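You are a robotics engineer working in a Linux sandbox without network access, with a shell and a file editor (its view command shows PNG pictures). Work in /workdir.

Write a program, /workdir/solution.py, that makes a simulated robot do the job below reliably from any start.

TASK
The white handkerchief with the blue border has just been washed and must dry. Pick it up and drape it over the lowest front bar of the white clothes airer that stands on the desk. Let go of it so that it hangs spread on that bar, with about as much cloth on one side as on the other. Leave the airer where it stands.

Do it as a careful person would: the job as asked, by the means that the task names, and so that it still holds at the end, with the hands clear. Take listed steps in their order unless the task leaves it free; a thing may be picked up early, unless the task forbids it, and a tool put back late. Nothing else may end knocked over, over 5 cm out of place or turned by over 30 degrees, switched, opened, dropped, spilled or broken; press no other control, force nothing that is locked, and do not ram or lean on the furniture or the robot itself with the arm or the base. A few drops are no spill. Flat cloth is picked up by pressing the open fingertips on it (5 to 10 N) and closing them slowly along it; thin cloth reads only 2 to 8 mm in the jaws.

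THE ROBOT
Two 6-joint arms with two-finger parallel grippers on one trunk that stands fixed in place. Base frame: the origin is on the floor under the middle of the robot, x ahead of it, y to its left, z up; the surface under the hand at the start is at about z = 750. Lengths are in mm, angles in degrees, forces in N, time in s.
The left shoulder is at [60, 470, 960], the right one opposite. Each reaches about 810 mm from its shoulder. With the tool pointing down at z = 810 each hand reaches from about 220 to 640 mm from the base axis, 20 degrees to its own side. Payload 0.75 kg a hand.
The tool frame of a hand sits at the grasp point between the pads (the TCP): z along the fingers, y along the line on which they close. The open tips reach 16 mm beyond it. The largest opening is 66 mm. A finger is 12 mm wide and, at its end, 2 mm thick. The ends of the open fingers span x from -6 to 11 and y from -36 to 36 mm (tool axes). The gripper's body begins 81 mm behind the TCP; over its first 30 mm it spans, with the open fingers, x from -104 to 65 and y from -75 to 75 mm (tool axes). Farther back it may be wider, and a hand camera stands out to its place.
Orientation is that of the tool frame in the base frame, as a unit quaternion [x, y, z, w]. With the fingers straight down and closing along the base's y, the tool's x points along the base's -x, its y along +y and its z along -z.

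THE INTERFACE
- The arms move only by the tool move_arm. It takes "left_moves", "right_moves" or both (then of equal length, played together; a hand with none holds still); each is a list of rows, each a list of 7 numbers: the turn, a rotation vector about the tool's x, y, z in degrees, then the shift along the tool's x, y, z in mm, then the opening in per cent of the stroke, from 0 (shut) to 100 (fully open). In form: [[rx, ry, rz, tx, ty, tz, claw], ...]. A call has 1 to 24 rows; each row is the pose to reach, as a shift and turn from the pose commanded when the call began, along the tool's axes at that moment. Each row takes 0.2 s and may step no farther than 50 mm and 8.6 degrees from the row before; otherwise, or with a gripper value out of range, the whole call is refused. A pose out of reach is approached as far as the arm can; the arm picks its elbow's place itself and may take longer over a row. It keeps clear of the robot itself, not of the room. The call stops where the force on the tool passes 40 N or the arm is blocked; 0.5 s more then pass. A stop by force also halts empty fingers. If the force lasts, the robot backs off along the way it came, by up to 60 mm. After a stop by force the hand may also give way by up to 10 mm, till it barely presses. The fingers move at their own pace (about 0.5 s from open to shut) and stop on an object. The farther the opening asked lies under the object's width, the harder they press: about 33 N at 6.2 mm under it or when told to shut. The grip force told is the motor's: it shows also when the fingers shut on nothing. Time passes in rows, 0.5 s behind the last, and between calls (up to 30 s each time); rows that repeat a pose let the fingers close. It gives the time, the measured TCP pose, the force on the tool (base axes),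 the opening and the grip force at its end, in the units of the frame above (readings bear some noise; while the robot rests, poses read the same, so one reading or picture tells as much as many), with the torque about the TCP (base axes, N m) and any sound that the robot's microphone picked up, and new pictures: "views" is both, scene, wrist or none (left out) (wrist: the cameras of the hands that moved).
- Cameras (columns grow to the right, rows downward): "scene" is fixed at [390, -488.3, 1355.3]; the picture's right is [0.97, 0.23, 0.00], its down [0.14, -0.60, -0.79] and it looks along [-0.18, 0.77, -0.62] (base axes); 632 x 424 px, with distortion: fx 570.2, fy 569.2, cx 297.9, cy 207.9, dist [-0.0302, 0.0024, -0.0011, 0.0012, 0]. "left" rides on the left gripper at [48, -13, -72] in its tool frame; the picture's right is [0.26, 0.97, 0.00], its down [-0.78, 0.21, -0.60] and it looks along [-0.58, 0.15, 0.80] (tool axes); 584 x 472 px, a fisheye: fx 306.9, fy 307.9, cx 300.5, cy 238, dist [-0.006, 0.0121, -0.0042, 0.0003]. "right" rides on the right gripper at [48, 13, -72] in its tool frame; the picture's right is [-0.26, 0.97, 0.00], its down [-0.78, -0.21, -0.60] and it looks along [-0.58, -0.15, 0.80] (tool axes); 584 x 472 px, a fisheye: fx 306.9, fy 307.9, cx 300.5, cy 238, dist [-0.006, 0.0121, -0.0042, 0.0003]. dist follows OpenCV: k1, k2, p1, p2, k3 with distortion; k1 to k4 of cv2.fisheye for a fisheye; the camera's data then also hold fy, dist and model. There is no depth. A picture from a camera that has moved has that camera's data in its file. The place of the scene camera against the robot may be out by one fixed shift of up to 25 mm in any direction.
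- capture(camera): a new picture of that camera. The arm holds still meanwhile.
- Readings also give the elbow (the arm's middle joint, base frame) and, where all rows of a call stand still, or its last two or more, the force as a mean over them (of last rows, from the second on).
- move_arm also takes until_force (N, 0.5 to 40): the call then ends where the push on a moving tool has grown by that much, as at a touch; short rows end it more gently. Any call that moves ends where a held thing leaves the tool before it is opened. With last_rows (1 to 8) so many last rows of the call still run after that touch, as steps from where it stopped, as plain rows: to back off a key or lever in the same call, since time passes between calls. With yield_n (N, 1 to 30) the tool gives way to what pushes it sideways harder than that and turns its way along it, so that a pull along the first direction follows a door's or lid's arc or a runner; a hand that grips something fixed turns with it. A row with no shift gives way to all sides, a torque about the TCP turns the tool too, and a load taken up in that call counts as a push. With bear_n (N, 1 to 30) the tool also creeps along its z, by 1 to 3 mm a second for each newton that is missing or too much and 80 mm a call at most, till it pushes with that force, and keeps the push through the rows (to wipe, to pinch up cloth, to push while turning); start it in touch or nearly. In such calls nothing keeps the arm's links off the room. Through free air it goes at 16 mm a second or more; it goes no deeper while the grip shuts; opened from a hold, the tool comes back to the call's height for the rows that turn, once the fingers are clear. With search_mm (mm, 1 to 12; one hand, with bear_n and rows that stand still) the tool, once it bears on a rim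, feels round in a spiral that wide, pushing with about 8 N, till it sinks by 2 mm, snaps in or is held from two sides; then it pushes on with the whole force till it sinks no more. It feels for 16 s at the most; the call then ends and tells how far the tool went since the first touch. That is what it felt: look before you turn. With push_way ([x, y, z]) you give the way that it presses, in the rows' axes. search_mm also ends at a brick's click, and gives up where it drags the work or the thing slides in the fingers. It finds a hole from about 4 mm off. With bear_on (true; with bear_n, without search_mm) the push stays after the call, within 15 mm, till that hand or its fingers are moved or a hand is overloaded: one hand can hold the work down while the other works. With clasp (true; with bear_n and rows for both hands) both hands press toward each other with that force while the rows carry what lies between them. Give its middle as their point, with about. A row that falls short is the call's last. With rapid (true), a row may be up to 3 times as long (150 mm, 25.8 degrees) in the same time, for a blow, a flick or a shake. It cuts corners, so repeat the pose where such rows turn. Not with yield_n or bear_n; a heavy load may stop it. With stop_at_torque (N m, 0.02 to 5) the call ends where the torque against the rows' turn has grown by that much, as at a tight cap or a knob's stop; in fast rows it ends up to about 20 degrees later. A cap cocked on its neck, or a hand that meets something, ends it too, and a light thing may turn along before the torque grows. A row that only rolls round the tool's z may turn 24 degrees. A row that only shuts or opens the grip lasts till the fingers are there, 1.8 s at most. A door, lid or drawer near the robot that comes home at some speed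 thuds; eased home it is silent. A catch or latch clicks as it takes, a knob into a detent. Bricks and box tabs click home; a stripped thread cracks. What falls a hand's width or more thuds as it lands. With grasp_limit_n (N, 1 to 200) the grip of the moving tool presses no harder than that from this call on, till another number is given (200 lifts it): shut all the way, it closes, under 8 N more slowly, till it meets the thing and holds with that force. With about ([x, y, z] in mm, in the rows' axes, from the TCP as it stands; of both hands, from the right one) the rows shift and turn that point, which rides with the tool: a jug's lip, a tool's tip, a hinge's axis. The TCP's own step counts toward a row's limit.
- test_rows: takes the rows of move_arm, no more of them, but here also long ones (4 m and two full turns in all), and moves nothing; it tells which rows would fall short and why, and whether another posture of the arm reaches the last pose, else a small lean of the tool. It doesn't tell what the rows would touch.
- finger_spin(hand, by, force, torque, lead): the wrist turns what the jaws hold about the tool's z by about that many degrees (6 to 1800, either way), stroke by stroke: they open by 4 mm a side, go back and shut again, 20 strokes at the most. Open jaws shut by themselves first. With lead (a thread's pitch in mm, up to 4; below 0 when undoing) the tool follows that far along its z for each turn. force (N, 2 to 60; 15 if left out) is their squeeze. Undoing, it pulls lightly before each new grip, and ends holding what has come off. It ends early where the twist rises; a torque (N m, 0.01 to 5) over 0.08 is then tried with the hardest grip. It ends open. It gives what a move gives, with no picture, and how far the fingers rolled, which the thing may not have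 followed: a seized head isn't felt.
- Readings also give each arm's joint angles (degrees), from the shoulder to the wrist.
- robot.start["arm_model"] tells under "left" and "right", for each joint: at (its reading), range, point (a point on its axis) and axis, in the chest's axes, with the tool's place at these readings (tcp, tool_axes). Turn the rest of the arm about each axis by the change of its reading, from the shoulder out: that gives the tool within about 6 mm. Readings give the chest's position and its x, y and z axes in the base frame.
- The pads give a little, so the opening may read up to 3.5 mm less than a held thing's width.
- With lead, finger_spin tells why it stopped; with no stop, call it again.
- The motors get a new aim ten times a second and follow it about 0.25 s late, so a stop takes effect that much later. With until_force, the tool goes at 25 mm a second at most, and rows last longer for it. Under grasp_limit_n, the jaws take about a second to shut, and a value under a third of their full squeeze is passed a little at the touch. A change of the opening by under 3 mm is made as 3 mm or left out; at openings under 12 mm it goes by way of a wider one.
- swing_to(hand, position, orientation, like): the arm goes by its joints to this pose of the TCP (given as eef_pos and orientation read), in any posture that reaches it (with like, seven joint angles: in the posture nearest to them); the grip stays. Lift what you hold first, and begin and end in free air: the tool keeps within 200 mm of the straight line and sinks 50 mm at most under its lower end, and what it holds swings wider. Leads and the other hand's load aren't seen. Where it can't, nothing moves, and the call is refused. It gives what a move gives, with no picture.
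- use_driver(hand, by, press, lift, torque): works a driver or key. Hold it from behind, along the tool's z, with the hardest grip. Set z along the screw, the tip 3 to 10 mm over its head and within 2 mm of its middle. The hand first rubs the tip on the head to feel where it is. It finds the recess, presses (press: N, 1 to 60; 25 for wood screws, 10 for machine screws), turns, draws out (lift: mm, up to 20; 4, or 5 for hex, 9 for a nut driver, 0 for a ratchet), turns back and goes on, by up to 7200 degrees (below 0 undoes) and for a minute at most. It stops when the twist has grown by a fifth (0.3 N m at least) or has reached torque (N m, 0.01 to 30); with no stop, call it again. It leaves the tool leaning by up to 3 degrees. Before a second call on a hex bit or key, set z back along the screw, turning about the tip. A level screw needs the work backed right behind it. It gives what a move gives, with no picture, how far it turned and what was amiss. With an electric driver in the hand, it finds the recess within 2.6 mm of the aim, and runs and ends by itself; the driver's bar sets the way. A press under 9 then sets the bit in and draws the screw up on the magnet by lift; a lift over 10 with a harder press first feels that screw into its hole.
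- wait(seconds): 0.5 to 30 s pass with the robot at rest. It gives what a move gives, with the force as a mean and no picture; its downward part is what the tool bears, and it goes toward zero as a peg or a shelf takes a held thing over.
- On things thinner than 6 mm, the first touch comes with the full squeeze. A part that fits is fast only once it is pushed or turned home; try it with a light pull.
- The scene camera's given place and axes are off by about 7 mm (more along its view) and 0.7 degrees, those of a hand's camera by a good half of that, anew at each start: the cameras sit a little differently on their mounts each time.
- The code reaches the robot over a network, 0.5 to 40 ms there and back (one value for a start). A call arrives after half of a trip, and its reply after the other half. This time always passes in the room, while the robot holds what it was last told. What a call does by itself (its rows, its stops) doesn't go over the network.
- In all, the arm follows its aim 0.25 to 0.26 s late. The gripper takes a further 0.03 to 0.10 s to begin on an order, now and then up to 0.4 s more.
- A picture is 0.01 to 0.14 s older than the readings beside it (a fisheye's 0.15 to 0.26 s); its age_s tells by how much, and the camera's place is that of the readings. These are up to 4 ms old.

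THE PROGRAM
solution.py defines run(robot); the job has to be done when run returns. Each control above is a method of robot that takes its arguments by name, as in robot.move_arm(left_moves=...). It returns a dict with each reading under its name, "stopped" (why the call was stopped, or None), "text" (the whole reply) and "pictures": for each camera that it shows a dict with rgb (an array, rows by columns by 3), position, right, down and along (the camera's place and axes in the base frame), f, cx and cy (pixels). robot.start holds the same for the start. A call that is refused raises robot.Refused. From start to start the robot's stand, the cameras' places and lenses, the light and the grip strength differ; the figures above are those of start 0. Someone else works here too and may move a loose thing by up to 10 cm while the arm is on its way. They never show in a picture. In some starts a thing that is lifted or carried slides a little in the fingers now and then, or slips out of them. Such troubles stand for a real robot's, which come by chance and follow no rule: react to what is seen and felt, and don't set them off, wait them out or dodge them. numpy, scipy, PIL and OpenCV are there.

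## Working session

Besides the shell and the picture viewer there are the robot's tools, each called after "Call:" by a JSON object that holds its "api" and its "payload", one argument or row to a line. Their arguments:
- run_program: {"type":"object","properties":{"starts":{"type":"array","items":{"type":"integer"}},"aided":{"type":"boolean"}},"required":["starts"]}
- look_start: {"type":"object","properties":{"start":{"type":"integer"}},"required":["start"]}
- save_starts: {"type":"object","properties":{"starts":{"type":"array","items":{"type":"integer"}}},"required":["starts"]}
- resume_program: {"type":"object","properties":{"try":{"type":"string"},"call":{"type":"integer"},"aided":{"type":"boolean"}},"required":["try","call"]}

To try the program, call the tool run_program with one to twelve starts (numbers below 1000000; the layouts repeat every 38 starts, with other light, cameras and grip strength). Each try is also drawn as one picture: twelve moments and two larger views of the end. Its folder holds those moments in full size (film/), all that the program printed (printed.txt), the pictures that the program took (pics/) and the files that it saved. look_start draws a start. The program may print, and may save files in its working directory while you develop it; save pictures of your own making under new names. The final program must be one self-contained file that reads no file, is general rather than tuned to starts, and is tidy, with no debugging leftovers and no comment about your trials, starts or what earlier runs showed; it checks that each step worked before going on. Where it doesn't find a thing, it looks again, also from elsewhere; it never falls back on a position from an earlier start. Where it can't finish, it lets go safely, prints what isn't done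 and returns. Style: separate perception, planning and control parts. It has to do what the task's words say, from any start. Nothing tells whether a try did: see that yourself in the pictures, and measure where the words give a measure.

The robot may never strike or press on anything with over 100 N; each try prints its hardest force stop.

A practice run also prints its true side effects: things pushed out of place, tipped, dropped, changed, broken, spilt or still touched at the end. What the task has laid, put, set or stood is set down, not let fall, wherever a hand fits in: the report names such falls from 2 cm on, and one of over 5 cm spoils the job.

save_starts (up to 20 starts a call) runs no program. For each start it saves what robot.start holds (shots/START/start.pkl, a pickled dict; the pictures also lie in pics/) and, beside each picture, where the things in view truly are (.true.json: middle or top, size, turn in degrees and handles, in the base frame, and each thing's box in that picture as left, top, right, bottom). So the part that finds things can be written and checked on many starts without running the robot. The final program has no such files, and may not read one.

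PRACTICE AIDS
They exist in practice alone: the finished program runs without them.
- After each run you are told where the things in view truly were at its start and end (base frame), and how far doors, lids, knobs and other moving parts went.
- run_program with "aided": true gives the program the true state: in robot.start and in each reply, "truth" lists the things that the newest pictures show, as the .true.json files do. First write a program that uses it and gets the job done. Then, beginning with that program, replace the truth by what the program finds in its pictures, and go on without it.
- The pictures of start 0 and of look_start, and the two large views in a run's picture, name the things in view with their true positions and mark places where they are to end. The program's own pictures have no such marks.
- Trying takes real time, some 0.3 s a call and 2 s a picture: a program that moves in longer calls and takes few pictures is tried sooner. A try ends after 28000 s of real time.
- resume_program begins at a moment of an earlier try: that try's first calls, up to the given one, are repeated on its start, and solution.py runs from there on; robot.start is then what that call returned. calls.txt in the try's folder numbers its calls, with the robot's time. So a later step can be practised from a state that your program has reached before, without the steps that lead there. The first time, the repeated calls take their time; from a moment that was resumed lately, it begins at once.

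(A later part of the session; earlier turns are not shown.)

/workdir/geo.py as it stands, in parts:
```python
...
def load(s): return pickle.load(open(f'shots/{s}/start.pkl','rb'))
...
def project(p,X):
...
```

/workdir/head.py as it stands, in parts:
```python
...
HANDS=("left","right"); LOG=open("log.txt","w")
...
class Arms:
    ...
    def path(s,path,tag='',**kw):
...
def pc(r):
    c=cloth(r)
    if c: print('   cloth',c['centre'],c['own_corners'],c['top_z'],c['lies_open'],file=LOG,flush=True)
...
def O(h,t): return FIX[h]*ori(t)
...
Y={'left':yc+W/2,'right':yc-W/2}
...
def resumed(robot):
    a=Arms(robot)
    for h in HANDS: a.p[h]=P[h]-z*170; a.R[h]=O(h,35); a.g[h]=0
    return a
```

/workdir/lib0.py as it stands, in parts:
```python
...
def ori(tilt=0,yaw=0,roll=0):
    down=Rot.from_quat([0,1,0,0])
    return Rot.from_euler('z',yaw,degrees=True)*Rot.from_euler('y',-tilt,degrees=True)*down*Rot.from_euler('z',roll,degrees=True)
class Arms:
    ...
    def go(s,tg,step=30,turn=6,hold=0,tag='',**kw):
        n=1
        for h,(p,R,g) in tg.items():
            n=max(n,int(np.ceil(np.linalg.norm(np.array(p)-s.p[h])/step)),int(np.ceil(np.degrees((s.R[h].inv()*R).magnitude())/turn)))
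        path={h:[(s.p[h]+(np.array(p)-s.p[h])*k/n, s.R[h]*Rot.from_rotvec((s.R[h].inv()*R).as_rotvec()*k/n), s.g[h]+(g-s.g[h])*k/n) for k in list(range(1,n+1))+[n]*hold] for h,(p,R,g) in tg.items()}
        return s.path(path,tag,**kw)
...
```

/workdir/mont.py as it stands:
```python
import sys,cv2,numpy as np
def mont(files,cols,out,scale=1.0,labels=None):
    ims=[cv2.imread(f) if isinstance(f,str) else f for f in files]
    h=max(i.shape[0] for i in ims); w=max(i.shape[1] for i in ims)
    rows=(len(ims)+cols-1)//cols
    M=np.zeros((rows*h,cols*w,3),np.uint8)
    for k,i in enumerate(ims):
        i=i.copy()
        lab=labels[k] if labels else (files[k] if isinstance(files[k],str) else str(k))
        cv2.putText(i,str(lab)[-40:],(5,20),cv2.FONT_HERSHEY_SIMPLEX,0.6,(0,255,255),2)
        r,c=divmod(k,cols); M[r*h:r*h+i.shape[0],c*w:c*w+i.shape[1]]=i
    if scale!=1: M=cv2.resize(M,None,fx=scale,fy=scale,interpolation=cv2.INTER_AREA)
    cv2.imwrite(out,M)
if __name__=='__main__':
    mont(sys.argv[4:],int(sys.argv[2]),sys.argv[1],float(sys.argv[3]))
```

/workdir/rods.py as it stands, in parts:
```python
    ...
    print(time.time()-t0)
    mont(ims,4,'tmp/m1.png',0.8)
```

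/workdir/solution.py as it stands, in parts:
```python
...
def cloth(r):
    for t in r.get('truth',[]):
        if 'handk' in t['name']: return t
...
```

View /workdir/start0/pics/000_scene.png

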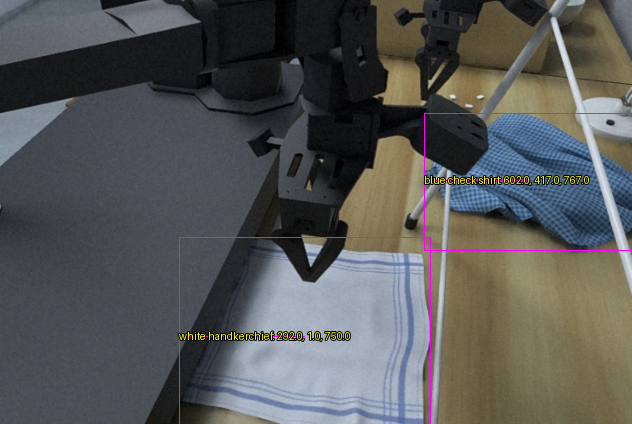

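View /workdir/runs/011_start14/film.png

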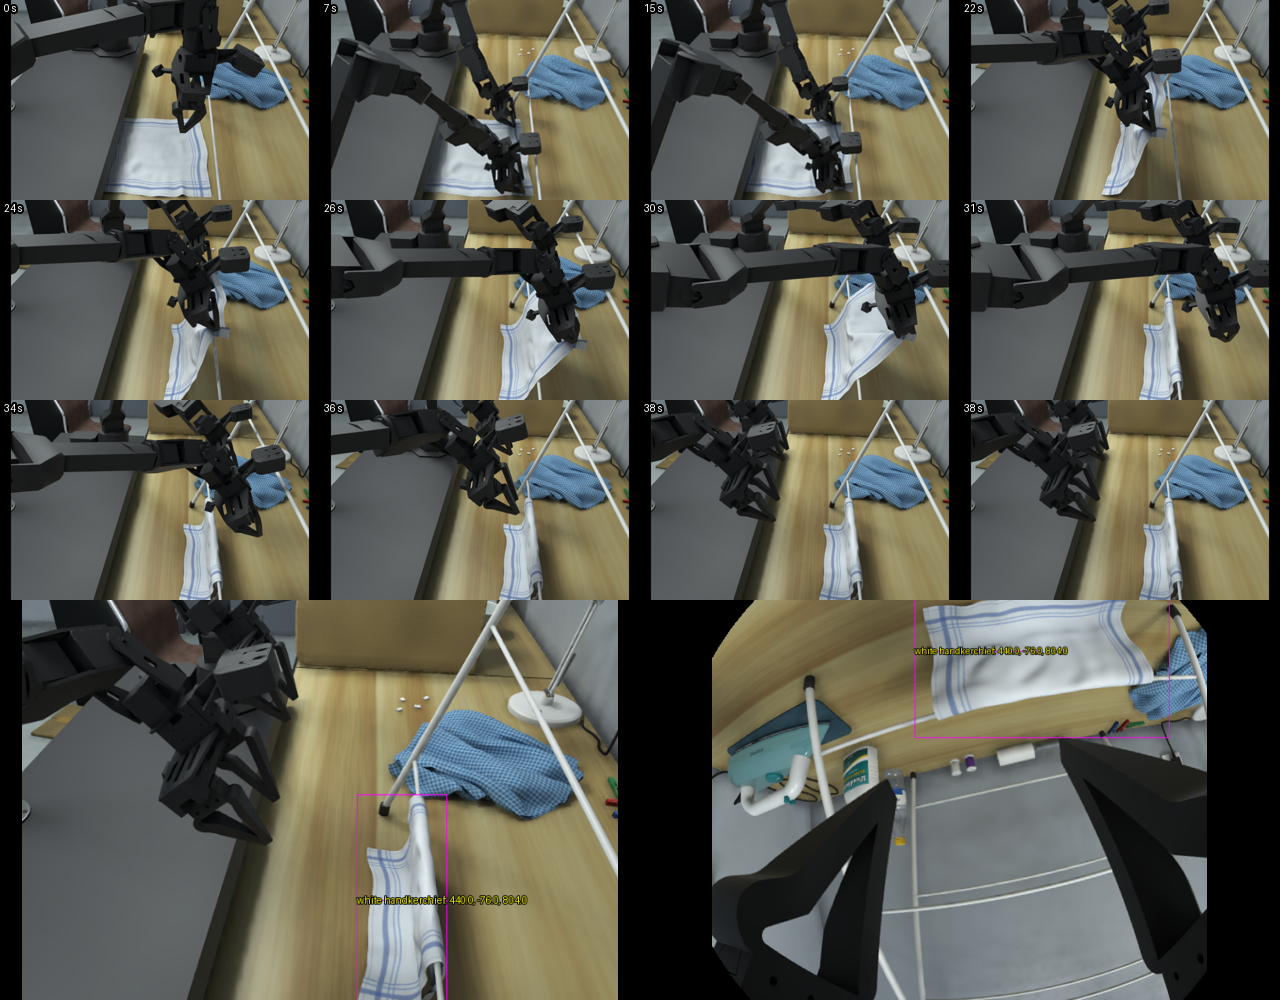

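```bash
cd /workdir && cat runs/010_start14/solution.py | tail -32 && python3 -c "
import pickle
s=pickle.load(open('shots/14/start.pkl','rb'))
import pprint; pprint.pprint(s['arm_model'],width=200); print([k for k in s])
print(s['text'][:1500])
"
```

```text
        if 'handk' in t['name']: return t
def pc(r):
    c=cloth(r)
    if c: print('   cloth',c['centre'],c['own_corners'],c['top_z'],c['lies_open'],file=LOG,flush=True)
FIX={'left':Rot.from_rotvec(np.radians([0.9,1.5,-1.8])),'right':Rot.from_rotvec(np.radians([2.0,1.5,-1.2]))}
def O(h,t): return FIX[h]*ori(t)
def run(robot):
    a=Arms(robot); a.show()
    c=cloth(robot.start); C=np.array(c['own_corners'])
    z=ori(35).apply([0,0,1])
    P={'left':C[3]+[-26,-30,18],'right':C[2]+[-38,30,18]}
    g=60
    a.go({h:(P[h]-z*170,O(h,35),g) for h in HANDS})
    a.go({h:(P[h]+[0,0,10],O(h,35),g) for h in HANDS},step=20)
    a.go({h:(P[h]+[0,0,-16],O(h,35),g) for h in HANDS},step=2.5,hold=2,views='both',tag='press')
    r=a.path({h:[(a.p[h],O(h,35),gg) for gg in list(np.linspace(g,0,9))+[0,0,0]] for h in HANDS},views='both',tag='shut')
    r=a.go({h:(P[h]-z*40,O(h,35),0) for h in HANDS},step=10,views='both',tag='lift');pc(r)
    r=a.go({h:(P[h]-z*170,O(h,35),0) for h in HANDS},step=15,tag='lift')
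    bx,bz=445,872; yc=-70; W=240
    Y={'left':yc+W/2,'right':yc-W/2}
    r=a.go({h:([370,Y[h],1100],O(h,55),0) for h in HANDS},step=15,views='both',tag='lift');pc(r)
    r=a.go({h:([390,Y[h],1195],O(h,70),0) for h in HANDS},step=15,tag='high')
    r=a.go({h:([bx+42,Y[h],1195],O(h,70),0) for h in HANDS},step=10,hold=4,views='both',tag='over');pc(r)
    r=a.go({h:([bx+35,Y[h],bz+115],O(h,60),0) for h in HANDS},step=12,hold=2,views='both',tag='down');pc(r)
    L=118
    def arc(a0,a1,t0,t1,n):
        return {h:[(np.array([bx-L*np.sin(np.radians(p)),Y[h],bz+L*np.cos(np.radians(p))]),O(h,t),0) for p,t in zip(np.linspace(a0,a1,n),np.linspace(t0,t1,n))] for h in HANDS}
    r=a.path(arc(-12,90,60,35,20),views='both',tag='arc');pc(r)
    r=a.path(arc(94,142,35,35,12),views='both',tag='arc');pc(r)
    r=a.go({h:(a.p[h],O(h,35),60) for h in HANDS},hold=4,views='both',tag='open');pc(r)
    r=a.go({h:(a.p[h]-z*120+[-30,0,0],O(h,35),60) for h in HANDS},step=12,views='both',tag='away');pc(r)
    r=a.go({h:([280,Y[h],1000],O(h,20),100) for h in HANDS},step=20,views='both',tag='away');pc(r)
{'left': {'at': [59.93, 12.56, 0.0, 70.16, 0.03, 97.94, 59.8],
          'axis': [[0.0, 0.0, -1.0], [0.8654, 0.501, 0.0], [0.0, 0.0, 0.0], [0.8654, 0.501, 0.0], [-0.497, 0.8585, -0.1268], [0.8655, 0.5009, -0.0005], [0.0062, -0.0097, 0.9999]],
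          'point': [[60.0, 470.0, -48.1], [60.0, 470.0, 0.0], [60.0, 470.0, 0.0], [121.8, 363.2, 279.9], [221.2, 191.5, 305.2], [270.9, 105.7, 317.9], [270.2, 106.7, 213.2]],
          'range': [[-175.0, 175.0], [-104.0, 70.0], [0.0, 0.0], [2.0, 178.0], [-175.0, 175.0], [-105.0, 126.0], [-175.0, 175.0]],
          'slides': [False, False, False, False, False, False, False],
          'tcp': [269.7, 107.6, 118.2],
          'tool_axes': [[-1.0, 0.0015, 0.0054], [0.0016, 1.0, 0.0097], [-0.0054, 0.0097, -0.9999]]},
 'right': {'at': [40.53, 7.05, 0.0, 84.39, 0.05, 89.17, 40.22],
           'axis': [[0.0, 0.0, 1.0], [-0.6499, 0.76, 0.0], [0.0, 0.0, 0.0], [-0.6499, 0.76, 0.0], [0.7598, 0.6497, -0.0251], [-0.6499, 0.76, 0.0009], [-0.0088, -0.0063, -0.9999]],
           'point': [[60.0, -470.0, -48.0], [60.0, -470.0, 0.0], [60.0, -470.0, 0.0], [132.9, -407.7, 290.4], [284.8, -277.7, 285.4], [360.8, -212.8, 282.9], [359.9, -213.4, 178.2]],
           'range': [[-175.0, 175.0], [-104.0, 70.0], [0.0, 0.0], [2.0, 178.0], [-175.0, 175.0], [-105.0, 126.0], [-175.0, 175.0]],
           'slides': [False, False, False, False, False, False, False],
           'tcp': [359.1, -214.0, 83.2],
           'tool_axes': [[-1.0, -0.0047, 0.008], [-0.0047, 1.0, -0.0062], [-0.008, -0.0063, -0.9999]]}}
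['stopped', 'text', 'time', 'left_eef_pos', 'left_orientation', 'left_force', 'left_moment', 'left_grip_width', 'left_grip_force', 'left_joint angles', 'left_elbow', 'right_eef_pos', 'right_orientation', 'right_force', 'right_moment', 'right_grip_width', 'right_grip_force', 'right_joint angles', 'right_elbow', 'chest position', 'chest axes', 'pictures', 'arm_model']
time: 0.0
left_eef_pos: [269.6, 107.6, 1078.2]
left_orientation: [0.001, 1.0, 0.005, -0.002]
left_force: [0.0, -0.6, 0.5]
left_moment: [0.04, 0.04, 0.0]
left_grip_width: 66.1
left_grip_force: 0.1
left_joint angles: [59.9, 12.6, 0.0, 70.2, 0.0, 97.9, 59.8]
left_elbow: [122.0, 362.9, 1239.8]
right_eef_pos: [359.0, -214.0, 1043.2]
right_orientation: [-0.003, 1.0, -0.003, -0.004]
right_force: [-0.6, 0.1, -0.6]
right_moment: [0.02, 0.0, 0.0]
right_grip_width: 66.1
right_grip_force: 0.1
right_joint angles: [40.5, 7.0, 0.0, 84.4, 0.1, 89.2, 40.2]
right_elbow: [133.1, -408.0, 1250.1]
chest position: [0.1, -0.1, 960.0]
chest axes: [[1.0, -0.0002, 0.0], [0.0002, 1.0, 0.0], [0.0, 0.0, 1.0]]
```

```bash
cd /workdir && cat > prof.py <<'E'
from geo import *
from mont import mont
from scipy.spatial.transform import Rotation as Rot
ims=[]
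for s in range(38):
    st=load(s); p=st['pictures']['scene']
    for h in ('left','right'):
        T=np.array(st[h+'_eef_pos']); R=Rot.from_quat(st[h+'_orientation'])
        v=(T+[0,0,120]-p['position']); v/=np.linalg.norm(v)
        uv=project(p,[T,T+[100,0,200],T+[-60,0,200]])
        if abs(v[1])>0.88 and np.isfinite(uv).all() and (uv>0).all() and (uv<[632,424]).all():
            A,B=np.meshgrid(np.arange(340,-30,-1.),np.arange(-130,170,1.),indexing='ij')
            X=T+R.apply(np.c_[-B.ravel(),0*A.ravel(),16-A.ravel()])
            m=project(p,X).astype(np.float32).reshape(*A.shape,2)
            im=cv2.remap(p['rgb'][:,:,::-1],m[...,0],m[...,1],cv2.INTER_LINEAR); im=(255*(im/255.)**.6).astype(np.uint8)
            for a in range(0,340,50): cv2.line(im,(0,340-a),(300,340-a),(0,255,255),1)
            for b in range(-100,170,50): cv2.line(im,(b+130,0),(b+130,370),(0,255,255),1)
            cv2.putText(im,'%d %s %.2f'%(s,h,v[1]),(2,14),0,.5,(0,0,255),1); ims.append(im)
print(len(ims)); mont(ims[:10],5,'tmp/m1.png',1.0)
E
python3 prof.py
```

```text
0Traceback (most recent call last):
  File "/workdir/prof.py", line 19, in <module>
    print(len(ims)); mont(ims[:10],5,'tmp/m1.png',1.0)
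                     ~~~~^^^^^^^^^^^^^^^^^^^^^^^^^^^^^
  File "/workdir/mont.py", line 4, in mont
    h=max(i.shape[0] for i in ims); w=max(i.shape[1] for i in ims)
ValueError: max() iterable argument is empty
```

```bash
cd /workdir && python3 - <<'E'
from geo import *
for s in range(38):
    st=load(s); p=st['pictures']['scene']
    out=[]
    for h in ('left','right'):
        T=np.array(st[h+'_eef_pos'])
        v=(T+[0,0,120]-p['position']); v/=np.linalg.norm(v)
        uv=project(p,[T,T+[100,0,200]])
        out.append((v.round(2).tolist(),np.nan_to_num(uv,nan=-999).round().astype(int).tolist()))
    print(s,np.round(p['position']),out)
E
```

```text
0 [ 390. -488. 1355.] [([0.01, 0.95, -0.31], [[430, 93], [546, -61]]), ([-0.16, 0.84, -0.51], [[320, 258], [490, 42]])]
1 [-156. -394. 1417.] [([0.69, 0.63, -0.36], [[326, 118], [387, -51]]), ([0.79, 0.4, -0.46], [[452, 209], [540, 13]])]
2 [-118. -367. 1452.] [([0.62, 0.62, -0.48], [[243, 160], [286, -4]]), ([0.85, 0.26, -0.46], [[469, 189], [559, -34]])]
3 [ -66.  374. 1442.] [([0.69, -0.43, -0.58], [[166, 258], [69, 70]]), ([0.57, -0.67, -0.48], [[288, 166], [224, 3]])]
4 [ -93. -382. 1489.] [([0.59, 0.68, -0.44], [[254, 95], [306, -79]]), ([0.8, 0.25, -0.54], [[491, 209], [604, -10]])]
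5 [ -23.  287. 1472.] [([0.64, -0.47, -0.6], [[188, 210], [62, -18]]), ([0.56, -0.71, -0.44], [[291, 70], [219, -113]])]
6 [-117.  426. 1391.] [([0.81, -0.39, -0.43], [[126, 233], [40, 36]]), ([0.56, -0.78, -0.28], [[368, 119], [311, -64]])]
7 [-177. -319. 1458.] [([0.69, 0.58, -0.43], [[235, 114], [272, -58]]), ([0.86, 0.19, -0.47], [[464, 164], [535, -37]])]
8 [ 690. -120. 1459.] [([-0.68, 0.47, -0.57], [[429, 147], [547, 37]]), ([-0.87, -0.0, -0.49], [[165, 110], [128, -43]])]
9 [  51. -346. 1490.] [([0.44, 0.78, -0.44], [[280, 69], [353, -108]]), ([0.61, 0.36, -0.7], [[473, 286], [610, 106]])]
10 [-103. -407. 1450.] [([0.57, 0.71, -0.42], [[291, 126], [358, -54]]), ([0.76, 0.43, -0.49], [[462, 206], [575, -9]])]
11 [-117. -356. 1441.] [([0.61, 0.64, -0.46], [[231, 154], [273, -11]]), ([0.82, 0.25, -0.51], [[462, 220], [545, 15]])]
12 [-121. -459. 1306.] [([0.54, 0.82, -0.16], [[264, 87], [329, -92]]), ([0.76, 0.57, -0.3], [[444, 189], [535, -13]])]
13 [-186. -344. 1455.] [([0.66, 0.64, -0.4], [[197, 118], [233, -67]]), ([0.86, 0.15, -0.49], [[476, 187], [543, 1]])]
14 [ 324. -594. 1367.] [([-0.08, 0.97, -0.23], [[310, 68], [404, -104]]), ([0.08, 0.88, -0.47], [[382, 254], [563, 30]])]
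15 [ -67. -456. 1356.] [([0.51, 0.83, -0.22], [[286, 96], [353, -72]]), ([0.74, 0.57, -0.36], [[468, 219], [587, -10]])]
16 [-122.  408. 1346.] [([0.75, -0.53, -0.39], [[142, 224], [52, 36]]), ([0.57, -0.8, -0.18], [[308, 79], [244, -93]])]
17 [ 730.   25. 1430.] [([-0.81, 0.13, -0.57], [[506, 209], [585, 95]]), ([-0.64, -0.54, -0.55], [[148, 176], [3, 55]])]
18 [-132.  457. 1312.] [([0.73, -0.64, -0.22], [[203, 171], [114, -49]]), ([0.58, -0.79, -0.18], [[318, 119], [254, -58]])]
19 [-162. -532. 1313.] [([0.62, 0.76, -0.19], [[306, 118], [362, -33]]), ([0.83, 0.49, -0.27], [[486, 197], [572, 0]])]
20 [-166. -413. 1328.] [([0.66, 0.72, -0.2], [[263, 107], [316, -60]]), ([0.85, 0.45, -0.28], [[440, 182], [520, -32]])]
21 [ -41.  315. 1477.] [([0.65, -0.44, -0.62], [[189, 211], [66, -17]]), ([0.54, -0.69, -0.49], [[312, 92], [244, -93]])]
22 [-191. -430. 1385.] [([0.67, 0.67, -0.32], [[261, 131], [307, -25]]), ([0.89, 0.33, -0.33], [[486, 177], [566, -30]])]
23 [ 700.  -77. 1469.] [([-0.71, 0.34, -0.62], [[372, 166], [455, 67]]), ([-0.65, -0.38, -0.66], [[14, 279], [-147, 241]])]
24 [-186. -456. 1324.] [([0.66, 0.7, -0.28], [[302, 111], [357, -45]]), ([0.84, 0.5, -0.2], [[460, 100], [551, -122]])]
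25 [ 751. -258. 1358.] [([-0.71, 0.61, -0.36], [[420, 148], [535, -15]]), ([-0.93, 0.2, -0.31], [[173, 142], [178, -83]])]
26 [ -45. -444. 1491.] [([0.48, 0.74, -0.48], [[281, 132], [350, -41]]), ([0.7, 0.36, -0.62], [[488, 266], [617, 70]])]
27 [ -12.  314. 1461.] [([0.64, -0.42, -0.64], [[165, 254], [54, 66]]), ([0.53, -0.72, -0.45], [[297, 100], [228, -73]])]
28 [ 538. -260. 1506.] [([-0.36, 0.64, -0.68], [[427, 183], [580, 98]]), ([-0.64, 0.17, -0.75], [[163, 266], [198, 197]])]
29 [  -8. -360. 1504.] [([0.5, 0.65, -0.57], [[275, 149], [336, -16]]), ([0.7, 0.3, -0.65], [[472, 247], [597, 45]])]
30 [-206. -466. 1369.] [([0.67, 0.7, -0.25], [[266, 123], [318, -45]]), ([0.88, 0.37, -0.29], [[483, 172], [560, -28]])]
31 [ 639. -167. 1492.] [([-0.55, 0.48, -0.68], [[395, 175], [508, 101]]), ([-0.68, 0.04, -0.73], [[172, 227], [165, 170]])]
32 [  -3.  381. 1476.] [([0.62, -0.48, -0.62], [[130, 262], [-7, 70]]), ([0.46, -0.76, -0.47], [[270, 123], [189, -43]])]
33 [ -65.  415. 1350.] [([0.68, -0.65, -0.34], [[183, 196], [69, -35]]), ([0.51, -0.83, -0.21], [[308, 82], [238, -95]])]
34 [-216. -434. 1283.] [([0.7, 0.7, -0.16], [[266, 99], [319, -77]]), ([0.88, 0.45, -0.12], [[442, 99], [515, -117]])]
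35 [ -15. -425. 1452.] [([0.51, 0.74, -0.44], [[281, 123], [340, -30]]), ([0.75, 0.4, -0.52], [[486, 236], [625, 0]])]
36 [ 767.   -9. 1396.] [([-0.9, 0.2, -0.38], [[422, 111], [485, -58]]), ([-0.86, -0.26, -0.44], [[177, 152], [101, -1]])]
37 [ 651. -150. 1504.] [([-0.68, 0.39, -0.62], [[438, 140], [543, 56]]), ([-0.69, -0.19, -0.7], [[153, 209], [75, 150]])]
```

```bash
cd /workdir && cp lib0.py solution.py && cat >> solution.py <<'E'
def run(robot):
    a=Arms(robot); log=[robot.start]
    a.go({'left':([280,200,1050],ori(0),100),'right':([290,-120,1000],ori(0),100)})
    for t,z in ((45,1050),(70,1060),(30,1080)):
        r=a.go({'left':([290,150,z],ori(t,-85),100),'right':([290,-120,900],ori(0),0)},hold=2,views='both',tag='side'); log.append(r)
    r=a.go({'left':([290,150,1060],ori(55,-85),100),'right':([330,-120,950],ori(45),0)},hold=2,views='both',tag='side'); log.append(r)
    pickle.dump(log,open('log.pkl','wb'))
E
```

```text
(no output)
```

Call:
{"api": "run_program", "payload": {
  "starts": [14]
}}

```text
start 14: the program ran to its end; ended at 13 s after 5 calls; force stops 0; side effects: none; picture: runs/012_start14/film.png
truly, at the start (base frame, mm): white handkerchief middle [292.0, -49.0, 750.0], its own corners [[142.0, 93.0, 721.0], [147.0, -207.0, 742.0], [451.0, -192.0, 751.0], [428.0, 118.0, 751.0]], 93% lying open
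truly, at the end (base frame, mm): white handkerchief middle [292.0, -49.0, 750.0], its own corners [[142.0, 93.0, 721.0], [147.0, -207.0, 742.0], [451.0, -192.0, 751.0], [428.0, 118.0, 751.0]], 93% lying open
```

```bash
cd /workdir && cat > prof.py <<'E'
from geo import *
from mont import mont
from scipy.spatial.transform import Rotation as Rot
ims=[]
log=pickle.load(open('runs/012_start14/log.pkl','rb'))
for st in log[1:]:
    p=st['pictures']['left']; h='right'
    T=np.array(st[h+'_eef_pos']); R=Rot.from_quat(st[h+'_orientation'])
    A,B=np.meshgrid(np.arange(380,-60,-.5),np.arange(-150,200,.5),indexing='ij')
    X=T+R.apply(np.c_[-B.ravel(),0*A.ravel(),16-A.ravel()])
    m=project(p,X).astype(np.float32).reshape(*A.shape,2)
    im=cv2.remap(p['rgb'][:,:,::-1],m[...,0],m[...,1],cv2.INTER_LINEAR); im=(255*(im/255.)**.6).astype(np.uint8)
    for a in range(0,380,50): cv2.line(im,(0,2*(380-a)),(700,2*(380-a)),(0,255,255),1)
    for b in range(-100,200,50): cv2.line(im,(2*(b+150),0),(2*(b+150),880),(0,255,255),1)
    ims.append(im)
mont(ims,2,'tmp/m1.png',0.9)
E
python3 prof.py
```

```text
(no output)
```

View /workdir/tmp/m1.png

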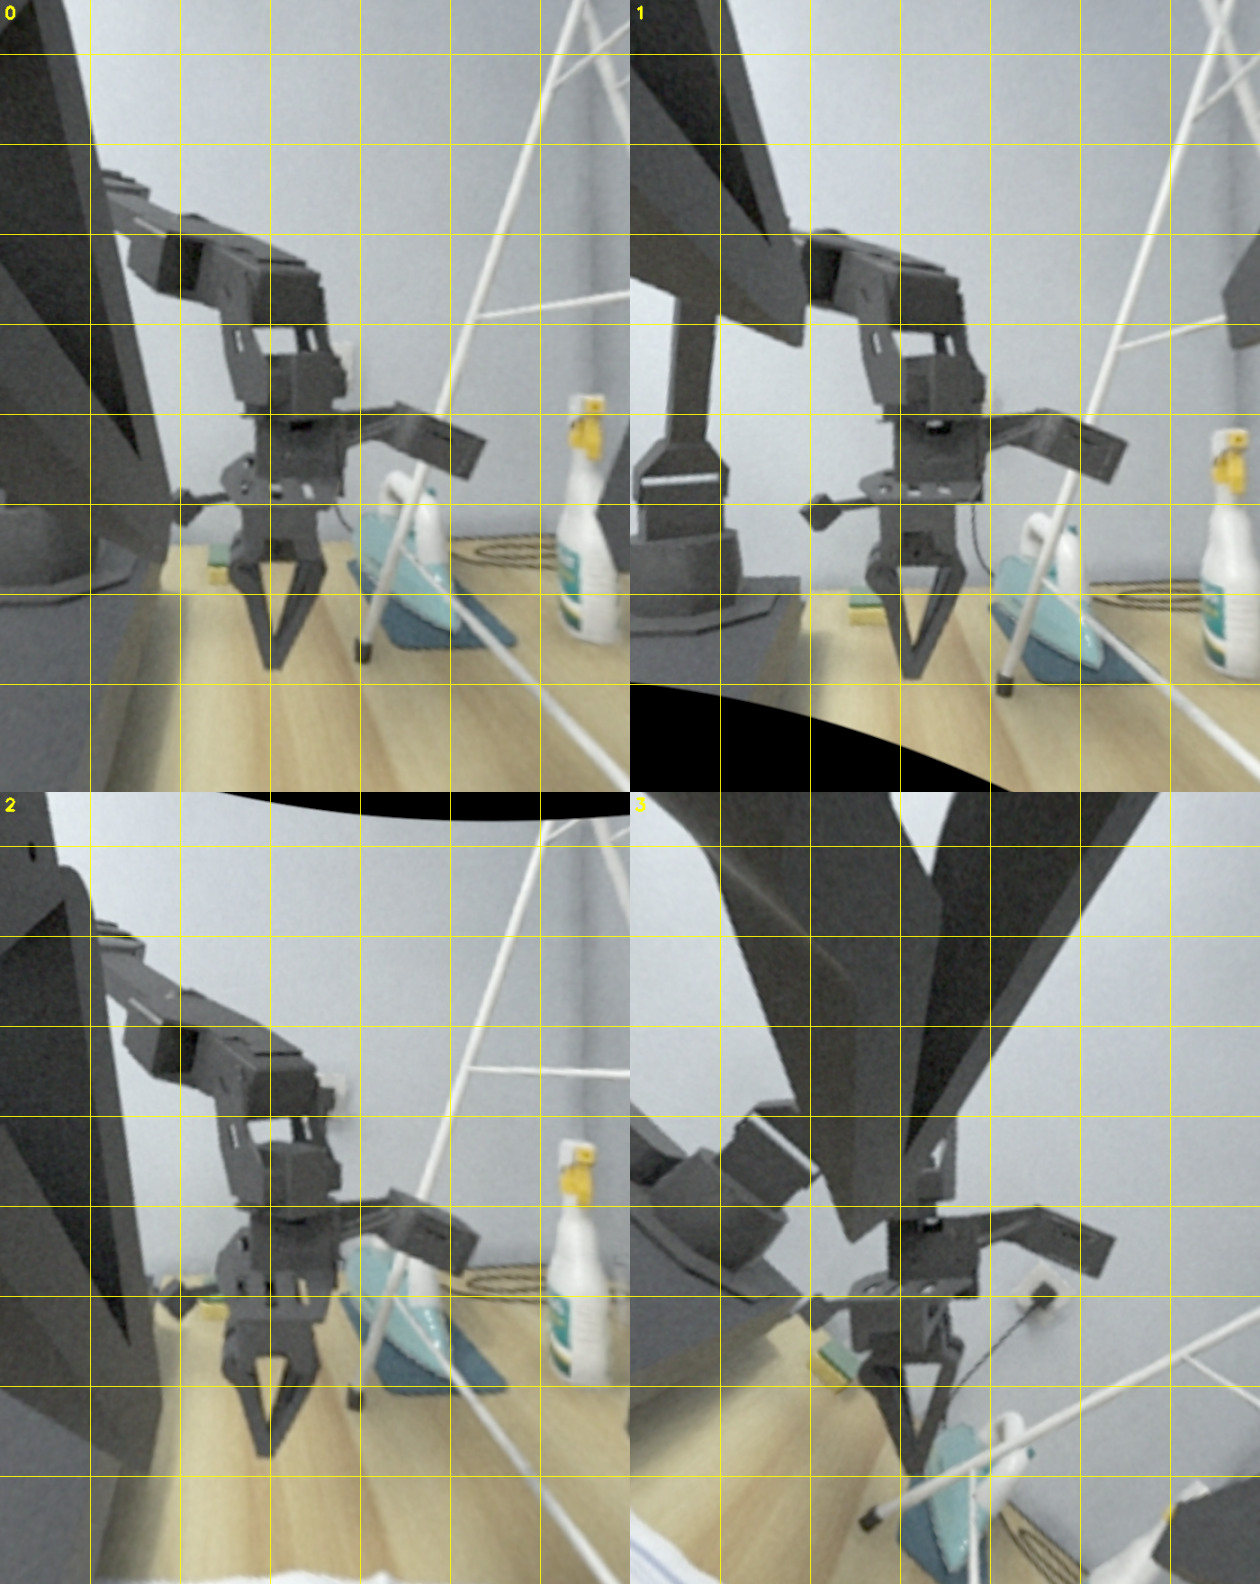

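```bash
cd /workdir && cat > corr.py <<'E'
import numpy as np, cv2
POLY=np.array([(0,-11),(0,6),(58,27),(97,32),(100,42),(125,45),(128,65),(104,108),(127,118),(150,70),(147,42),(175,42),(230,32),(240,0),(230,-30),(128,-30),(105,-35),(100,-62),(88,-66),(76,-55),(92,-28),(58,-27)],np.float32)
def clear(T,t,pt):
    t=np.radians(t); d=np.array(pt)-T
    a=-d[0]*np.sin(t)+d[1]*np.cos(t); b=d[0]*np.cos(t)+d[1]*np.sin(t)
    return -cv2.pointPolygonTest(POLY,(float(a),float(b)),True)-4
if __name__=='__main__':
    B1=(0,0);B2=(82,233)
    for z in range(130,-100,-15):
        row=[]
        for x in range(-60,141,20):
            c=[(min(clear(np.array([x,z]),t,B1),clear(np.array([x,z]),t,B2)),t) for t in range(0,71,5)]
            row.append('%3.0f@%2d'%max(c))
        print('%4d'%z,' '.join(row))
    print('    ',' '.join('%6d'%x for x in range(-60,141,20)))
E
python3 corr.py
```

```text
 130 136@45 126@50 120@55 117@60 109@70  96@70  83@70  67@70  51@70  37@70  24@70
 115 124@40 113@45 106@50 102@55 102@65  98@70  81@70  62@70  43@70  26@70  13@ 0
 100 111@40 101@40  92@45  88@50  88@60  87@65  76@70  59@70  39@70  19@70  24@ 0
  85 100@35  89@35  79@40  74@45  73@55  76@65  67@65  55@70  40@70  21@70  24@ 0
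  70  88@40  77@30  66@35  59@40  59@50  63@60  57@65  49@65  34@70  31@70  24@ 0
  55  77@45  64@35  54@30  46@35  45@40  52@50  52@60  43@60  30@60  28@65  28@70
  40  68@55  53@45  41@25  36@ 0  34@ 5  40@45  44@50  37@55  26@55  27@35  32@40
  25  61@65  43@60  28@40  21@ 0  22@ 5  33@10  40@20  38@25  39@30  42@35  46@40
  10  56@70  37@70  18@65   6@ 0   9@ 0  26@10  40@20  52@25  46@30  43@35  44@40
  -5  54@70  34@70  14@70  -6@70   3@ 0  21@ 5  35@15  44@20  40@25  39@30  42@35
 -20  56@70  37@70  19@70   6@70  -1@ 0  19@ 0  31@10  34@15  35@20  35@25  41@30
 -35  61@70  44@70  30@70  17@70   4@70  15@ 0  29@ 5  29@ 5  31@15  35@ 0  43@ 0
 -50  69@70  54@70  42@70  29@70  16@70  11@ 0  22@ 0  32@ 0  42@ 0  49@ 0  56@ 0
 -65  79@70  66@70  53@70  40@70  27@70  16@70   8@ 0  22@ 0  37@ 0  55@ 0  70@ 0
 -80  90@70  77@70  65@70  52@70  39@70  29@70  17@70  12@ 0  31@ 0  51@ 0  70@ 0
 -95 102@70  89@70  76@70  63@70  52@70  41@70  25@70  15@70  31@ 0  50@ 0  70@ 0
        -60    -40    -20      0     20     40     60     80    100    120    140
```

```bash
cd /workdir && cat >> head.py <<'E'
def tipspose(h,x,zz,t,g=0,W=244):
    y=yc+(W/2 if h=='left' else -W/2)
    return (np.array([bx+x,y,bz+zz])-16*ori(t).apply([0,0,1])-(np.array([8,0,-5]) if h=='right' else 0),O(h,t),g)
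def poly(pts,step=10):
    pts=np.array(pts,float); out=[]
    for p,q in zip(pts[:-1],pts[1:]):
        n=int(np.ceil(max(np.linalg.norm((q-p)[:2])/step,abs(q[2]-p[2])/4))); out+=[p+(q-p)*k/n for k in range(1,n+1)]
    return out
def along(pts,g=0,step=10,hold=0): 
    P=poly(pts,step); P+=[P[-1]]*hold
    return {h:[tipspose(h,*p,g) for p in P] for h in HANDS}
E
cp head.py solution.py && cat >> solution.py <<'E'
def run(robot):
    a=resumed(robot)
    C=[(-70,75,40),(0,80,45),(40,58,50),(70,36,45),(95,12,33),(118,-10,28),(120,-24,25)]
    r=a.go({h:tipspose(h,*C[0]) for h in HANDS},step=12,views='both',tag='lift');pc(r)
    r=a.path(along(C[:3]),views='both',tag='c');pc(r)
    r=a.path(along(C[2:5]),views='both',tag='c');pc(r)
    r=a.path(along(C[4:],hold=2),views='both',tag='c');pc(r)
    r=a.go({h:(a.p[h],a.R[h],60) for h in HANDS},hold=4,views='both',tag='open');pc(r)
    r=a.path(along(C[::-1],60,12),views='both',tag='away');pc(r)
    r=a.go({h:([280,Y[h],1000],O(h,30),100) for h in HANDS},step=20,views='both',tag='away');pc(r)
E
```

```text
(no output)
```

Call:
{"api": "resume_program", "payload": {
  "try": "runs/010_start14",
  "call": 6,
  "aided": true
}}

```text
start 14: the program ran to its end; ended at 38 s after 7 calls; force stops 0; side effects: none; picture: runs/013_start14/film.png
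truly, at the start (base frame, mm): white handkerchief middle [292.0, -49.0, 750.0], its own corners [[142.0, 93.0, 721.0], [147.0, -207.0, 742.0], [451.0, -192.0, 751.0], [428.0, 118.0, 751.0]], 93% lying open
truly, at the end (base frame, mm): white handkerchief middle [434.0, -70.0, 804.0], its own corners [[361.0, 88.0, 753.0], [357.0, -213.0, 752.0], [462.0, -219.0, 751.0], [471.0, 81.0, 751.0]], 34% lying open
truly, parts that move: spray bottle trigger turns from 0 (shut) to 20 (open) degrees: -0 at the start, -0 to -0 on the way, -0 at the end; iron heat dial turns from 0 (shut) to 270 (open) degrees: 0 at the start, 0 to 0 on the way, 0 at the end; lint roller drum turns from 0 (shut) to 360 (open) degrees: -0 at the start, -0 to -0 on the way, -0 at the end; blue peg arm turns from 0 (shut) to 22 (open) degrees: -0 at the start, -0 to -0 on the way, -0 at the end; red peg arm turns from 0 (shut) to 22 (open) degrees: -0 at the start, -0 to -0 on the way, -0 at the end; green peg arm turns from 0 (shut) to 22 (open) degrees: -0 at the start, -0 to -0 on the way, -0 at the end
```

View /workdir/runs/013_start14/film.png

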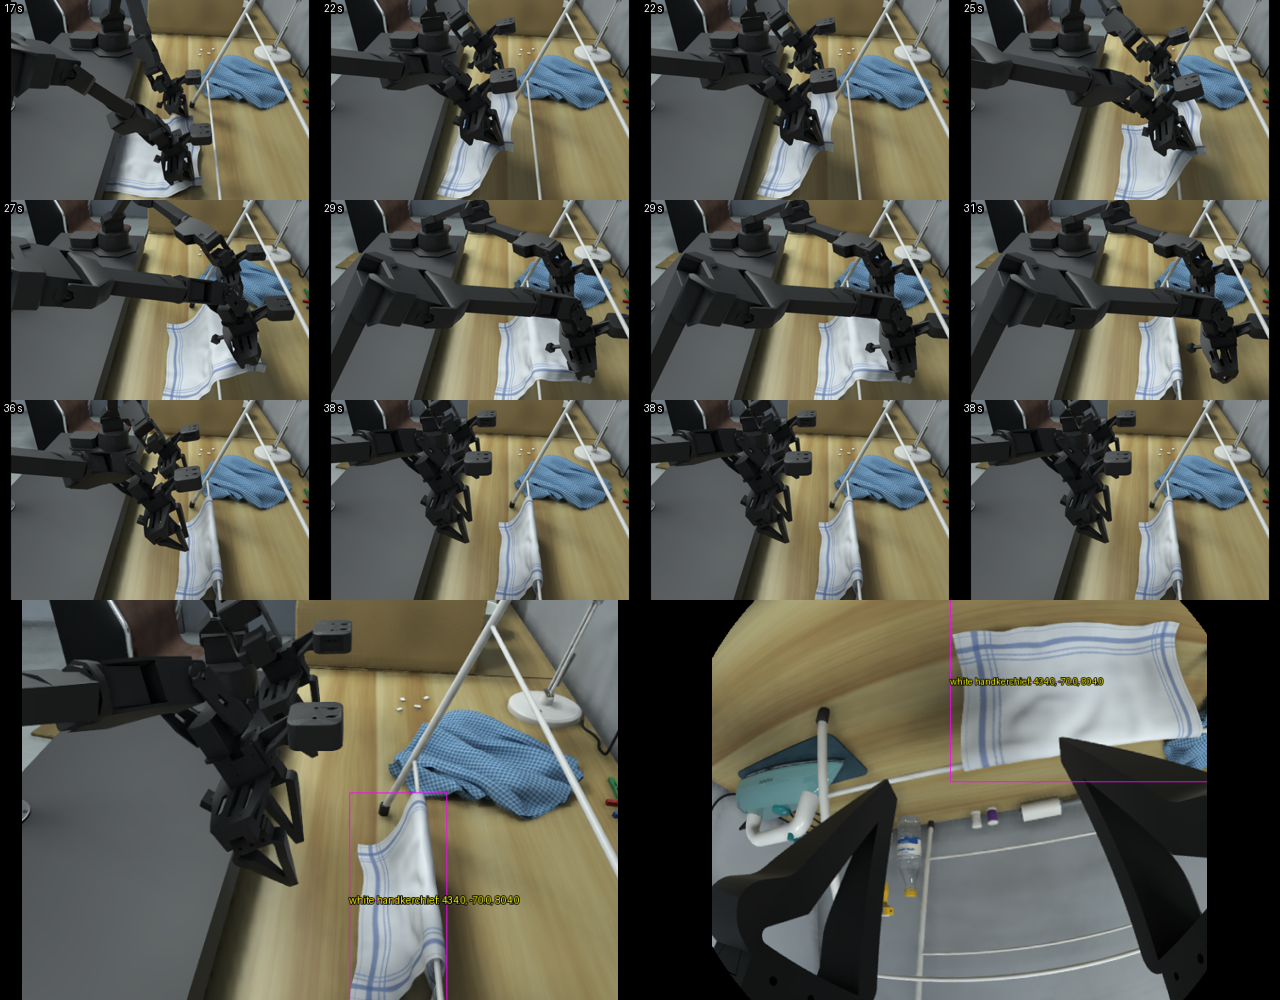

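```bash
cd /workdir && cat runs/013_start14/log.txt | cut -c1-170; ls runs/013_start14/pics | grep png | tr '\n' ' '
```

```text
lift left t 21.6 cmd [365.  52. 959.] err [-5.7 -3.1  3.6] rerr [-1.1  0.1 -0.3] F [-6.7, 12.8, -1.5] w 1.8 q [67, 22, 0, 87, -40, 60, 83] 
lift right t 21.6 cmd [ 357. -192.  964.] err [-4.3  2.9 -9.8] rerr [-0.8  0.8  0.1] F [0.7, 5.6, -9.6] w 1.8 q [59, 1, 0, 118, -44, 48, 87] 
   cloth [312.0, -71.0, 842.0] [[224.0, 88.0, 755.0], [206.0, -209.0, 752.0], [390.0, -202.0, 924.0], [389.0, 64.0, 937.0]] 959.0 0.52
c left t 25.0 cmd [473.  52. 940.] err [-6.1 -4.   2.8] rerr [-0.6  0.5 -0.5] F [-9.4, 10.7, 1.6] w 1.8 q [58, 32, 0, 79, -52, 51, 83] 
c right t 25.0 cmd [ 465. -192.  945.] err [-4.3  2.   3.4] rerr [ 0.2 -0.1  0.2] F [-9.4, -6.1, 2.1] w 1.8 q [48, 12, 0, 110, -62, 38, 95] 
   cloth [415.0, -78.0, 832.0] [[304.0, 72.0, 755.0], [304.0, -225.0, 752.0], [502.0, -202.0, 926.0], [501.0, 63.0, 922.0]] 949.0 0.6
c left t 27.2 cmd [531.  52. 897.] err [-3.8 -3.8  2.8] rerr [-0.7  0.2 -0.4] F [-18.7, 18.8, -2.4] w 1.8 q [49, 46, 0, 54, -26, 60, 56] 
c right t 27.2 cmd [ 523. -192.  902.] err [-2.6  2.8  4.4] rerr [ 0.4 -0.3  0.2] F [-12.8, -9.0, 0.0] w 1.8 q [38, 25, 0, 91, -28, 40, 57] 
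   cloth [438.0, -75.0, 826.0] [[320.0, 77.0, 755.0], [324.0, -221.0, 752.0], [552.0, -200.0, 872.0], [553.0, 63.0, 870.0]] 899.0 0.68
c left t 29.3 cmd [558.  52. 863.] err [-2.1 -4.9  2.6] rerr [-0.5  0.3  0. ] F [-18.3, 18.3, 0.1] w 1.8 q [45, 62, 0, 27, -17, 74, 46] 
c right t 29.3 cmd [ 550. -192.  868.] err [-1.9  2.1  4.5] rerr [ 0.3 -0.2  0.2] F [-16.2, -9.5, 0.0] w 1.8 q [34, 34, 0, 80, -16, 47, 44] 
   cloth [460.0, -72.0, 826.0] [[361.0, 85.0, 753.0], [354.0, -215.0, 752.0], [574.0, -199.0, 834.0], [577.0, 62.0, 832.0]] 880.0 0.65
open left t 31.1 cmd [558.  52. 863.] err [-0.2 -2.9  1.5] rerr [-0.4  0.5 -0.1] F [-16.4, 16.4, -0.4] w 39.9 q [45, 63, 0, 26, -16, 75, 45] 
open right t 31.1 cmd [ 550. -192.  868.] err [-0.2  1.3  4.6] rerr [ 0.5 -0.  -0.1] F [-0.5, 0.8, 4.1] w 39.9 q [34, 34, 0, 79, -16, 47, 44] 
   cloth [434.0, -70.0, 804.0] [[361.0, 88.0, 753.0], [357.0, -213.0, 752.0], [462.0, -219.0, 751.0], [471.0, 81.0, 751.0]] 878.0 0.34
away left t 36.1 cmd [365.  52. 959.] err [  2.8  -0.3 -13.2] rerr [ 1.3  0.3 -0.2] F [9.6, -18.1, -3.2] w 39.9 q [66, 24, 0, 86, -41, 60, 82] 
away right t 36.1 cmd [ 357. -192.  964.] err [ 2.7  0.4 -5. ] rerr [-0.7  0.2 -0. ] F [9.3, 11.8, -3.6] w 39.9 q [58, 1, 0, 117, -44, 48, 86] 
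   cloth [434.0, -70.0, 804.0] [[361.0, 88.0, 753.0], [357.0, -213.0, 752.0], [462.0, -219.0, 751.0], [471.0, 81.0, 751.0]] 878.0 0.34
away left t 37.6 cmd [ 280.   52. 1000.] err [  1.1   0.7 -15.7] rerr [ 1.7  0.3 -0. ] F [1.4, -0.4, -8.0] w 66.1 q [73, 18, 0, 85, -29, 72, 78] 
away right t 37.6 cmd [ 280. -192. 1000.] err [ 0.4 -1.1 -8.3] rerr [-1.1  0.1 -0.2] F [1.5, 1.3, -8.4] w 66.1 q [66, -8, 0, 116, -29, 62, 79] 
   cloth [434.0, -70.0, 804.0] [[361.0, 88.0, 753.0], [357.0, -213.0, 752.0], [462.0, -219.0, 751.0], [471.0, 81.0, 751.0]] 878.0 0.34
011_left.png 011_right.png 011_scene.png 012_left.png 012_right.png 012_scene.png 013_left.png 013_right.png 013_scene.png 014_left.png 014_right.png 014_scene.png 015_left.png 015_right.png 015_scene.png 016_left.png 016_right.png 016_scene.png 017_left.png 017_right.png 017_scene.png 
```

```bash
cd /workdir && python3 rods.py 1
```

```text
4.335079669952393
```

View /workdir/tmp/m1.png

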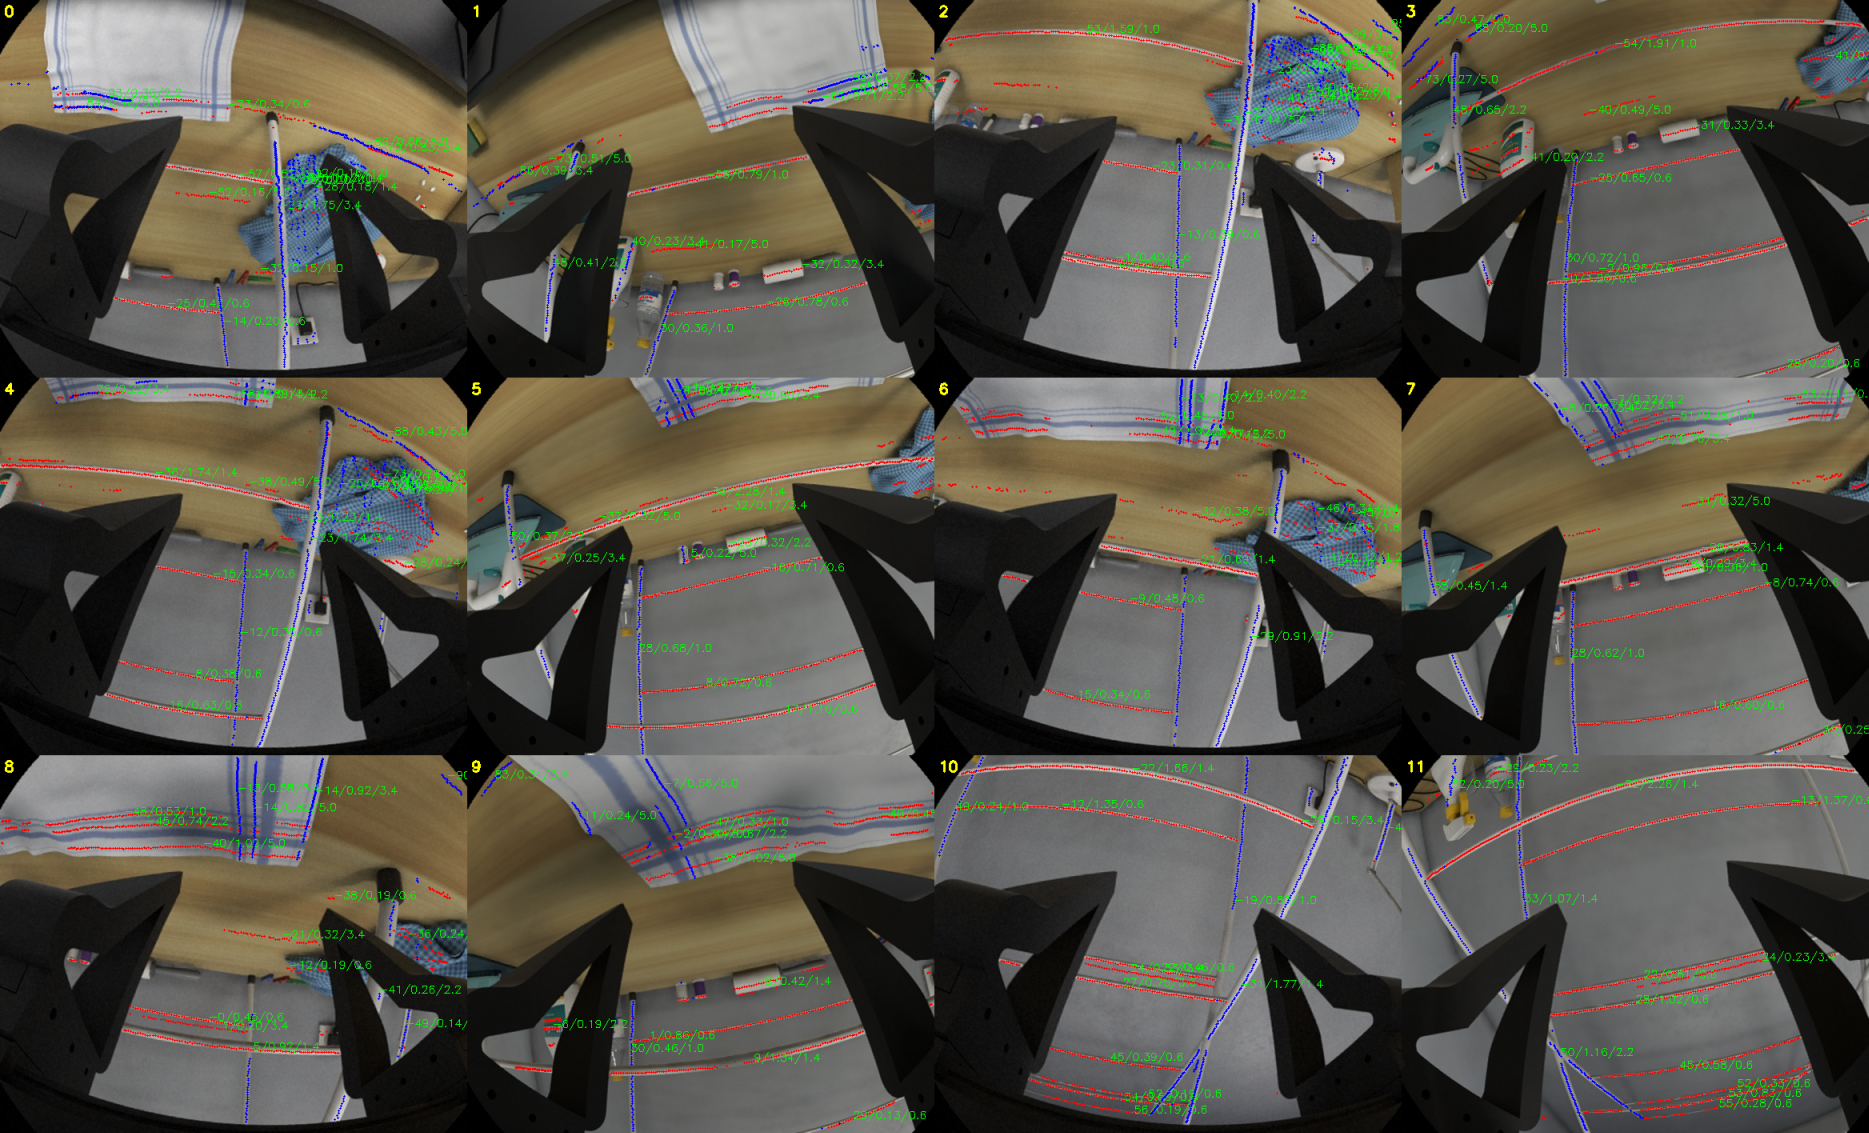

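```bash
cd /workdir && cp lib0.py solution.py && cat >> solution.py <<'E'
def run(robot):
    a=Arms(robot); log=[robot.start]
    Y={'left':120,'right':-140}
    a.go({h:([270,a.p[h][1],a.p[h][2]],ori(0),100) for h in HANDS})
    for x,z,t in ((275,1050,5),(290,1130,35),(310,1190,68),(290,1020,45),(290,940,55)):
        r=a.go({h:([x,Y[h],z],ori(t),100) for h in HANDS},step=35,turn=8,hold=2,views='wrist' if t!=5 else 'both'); log.append(r)
    c=None
    for r in log[::-1]: c=c or cloth(r)
    C=np.array(c['own_corners']); z=ori(35).apply([0,0,1])
    P={'left':C[3]+[-30,-33,18],'right':C[2]+[-30,33,18]}
    for d in (150,65):
        r=a.go({h:(P[h]-z*d,ori(35),60) for h in HANDS},step=20,hold=2,views='wrist'); log.append(r)
    pickle.dump(log,open('log.pkl','wb'))
E
```

```text
(no output)
```

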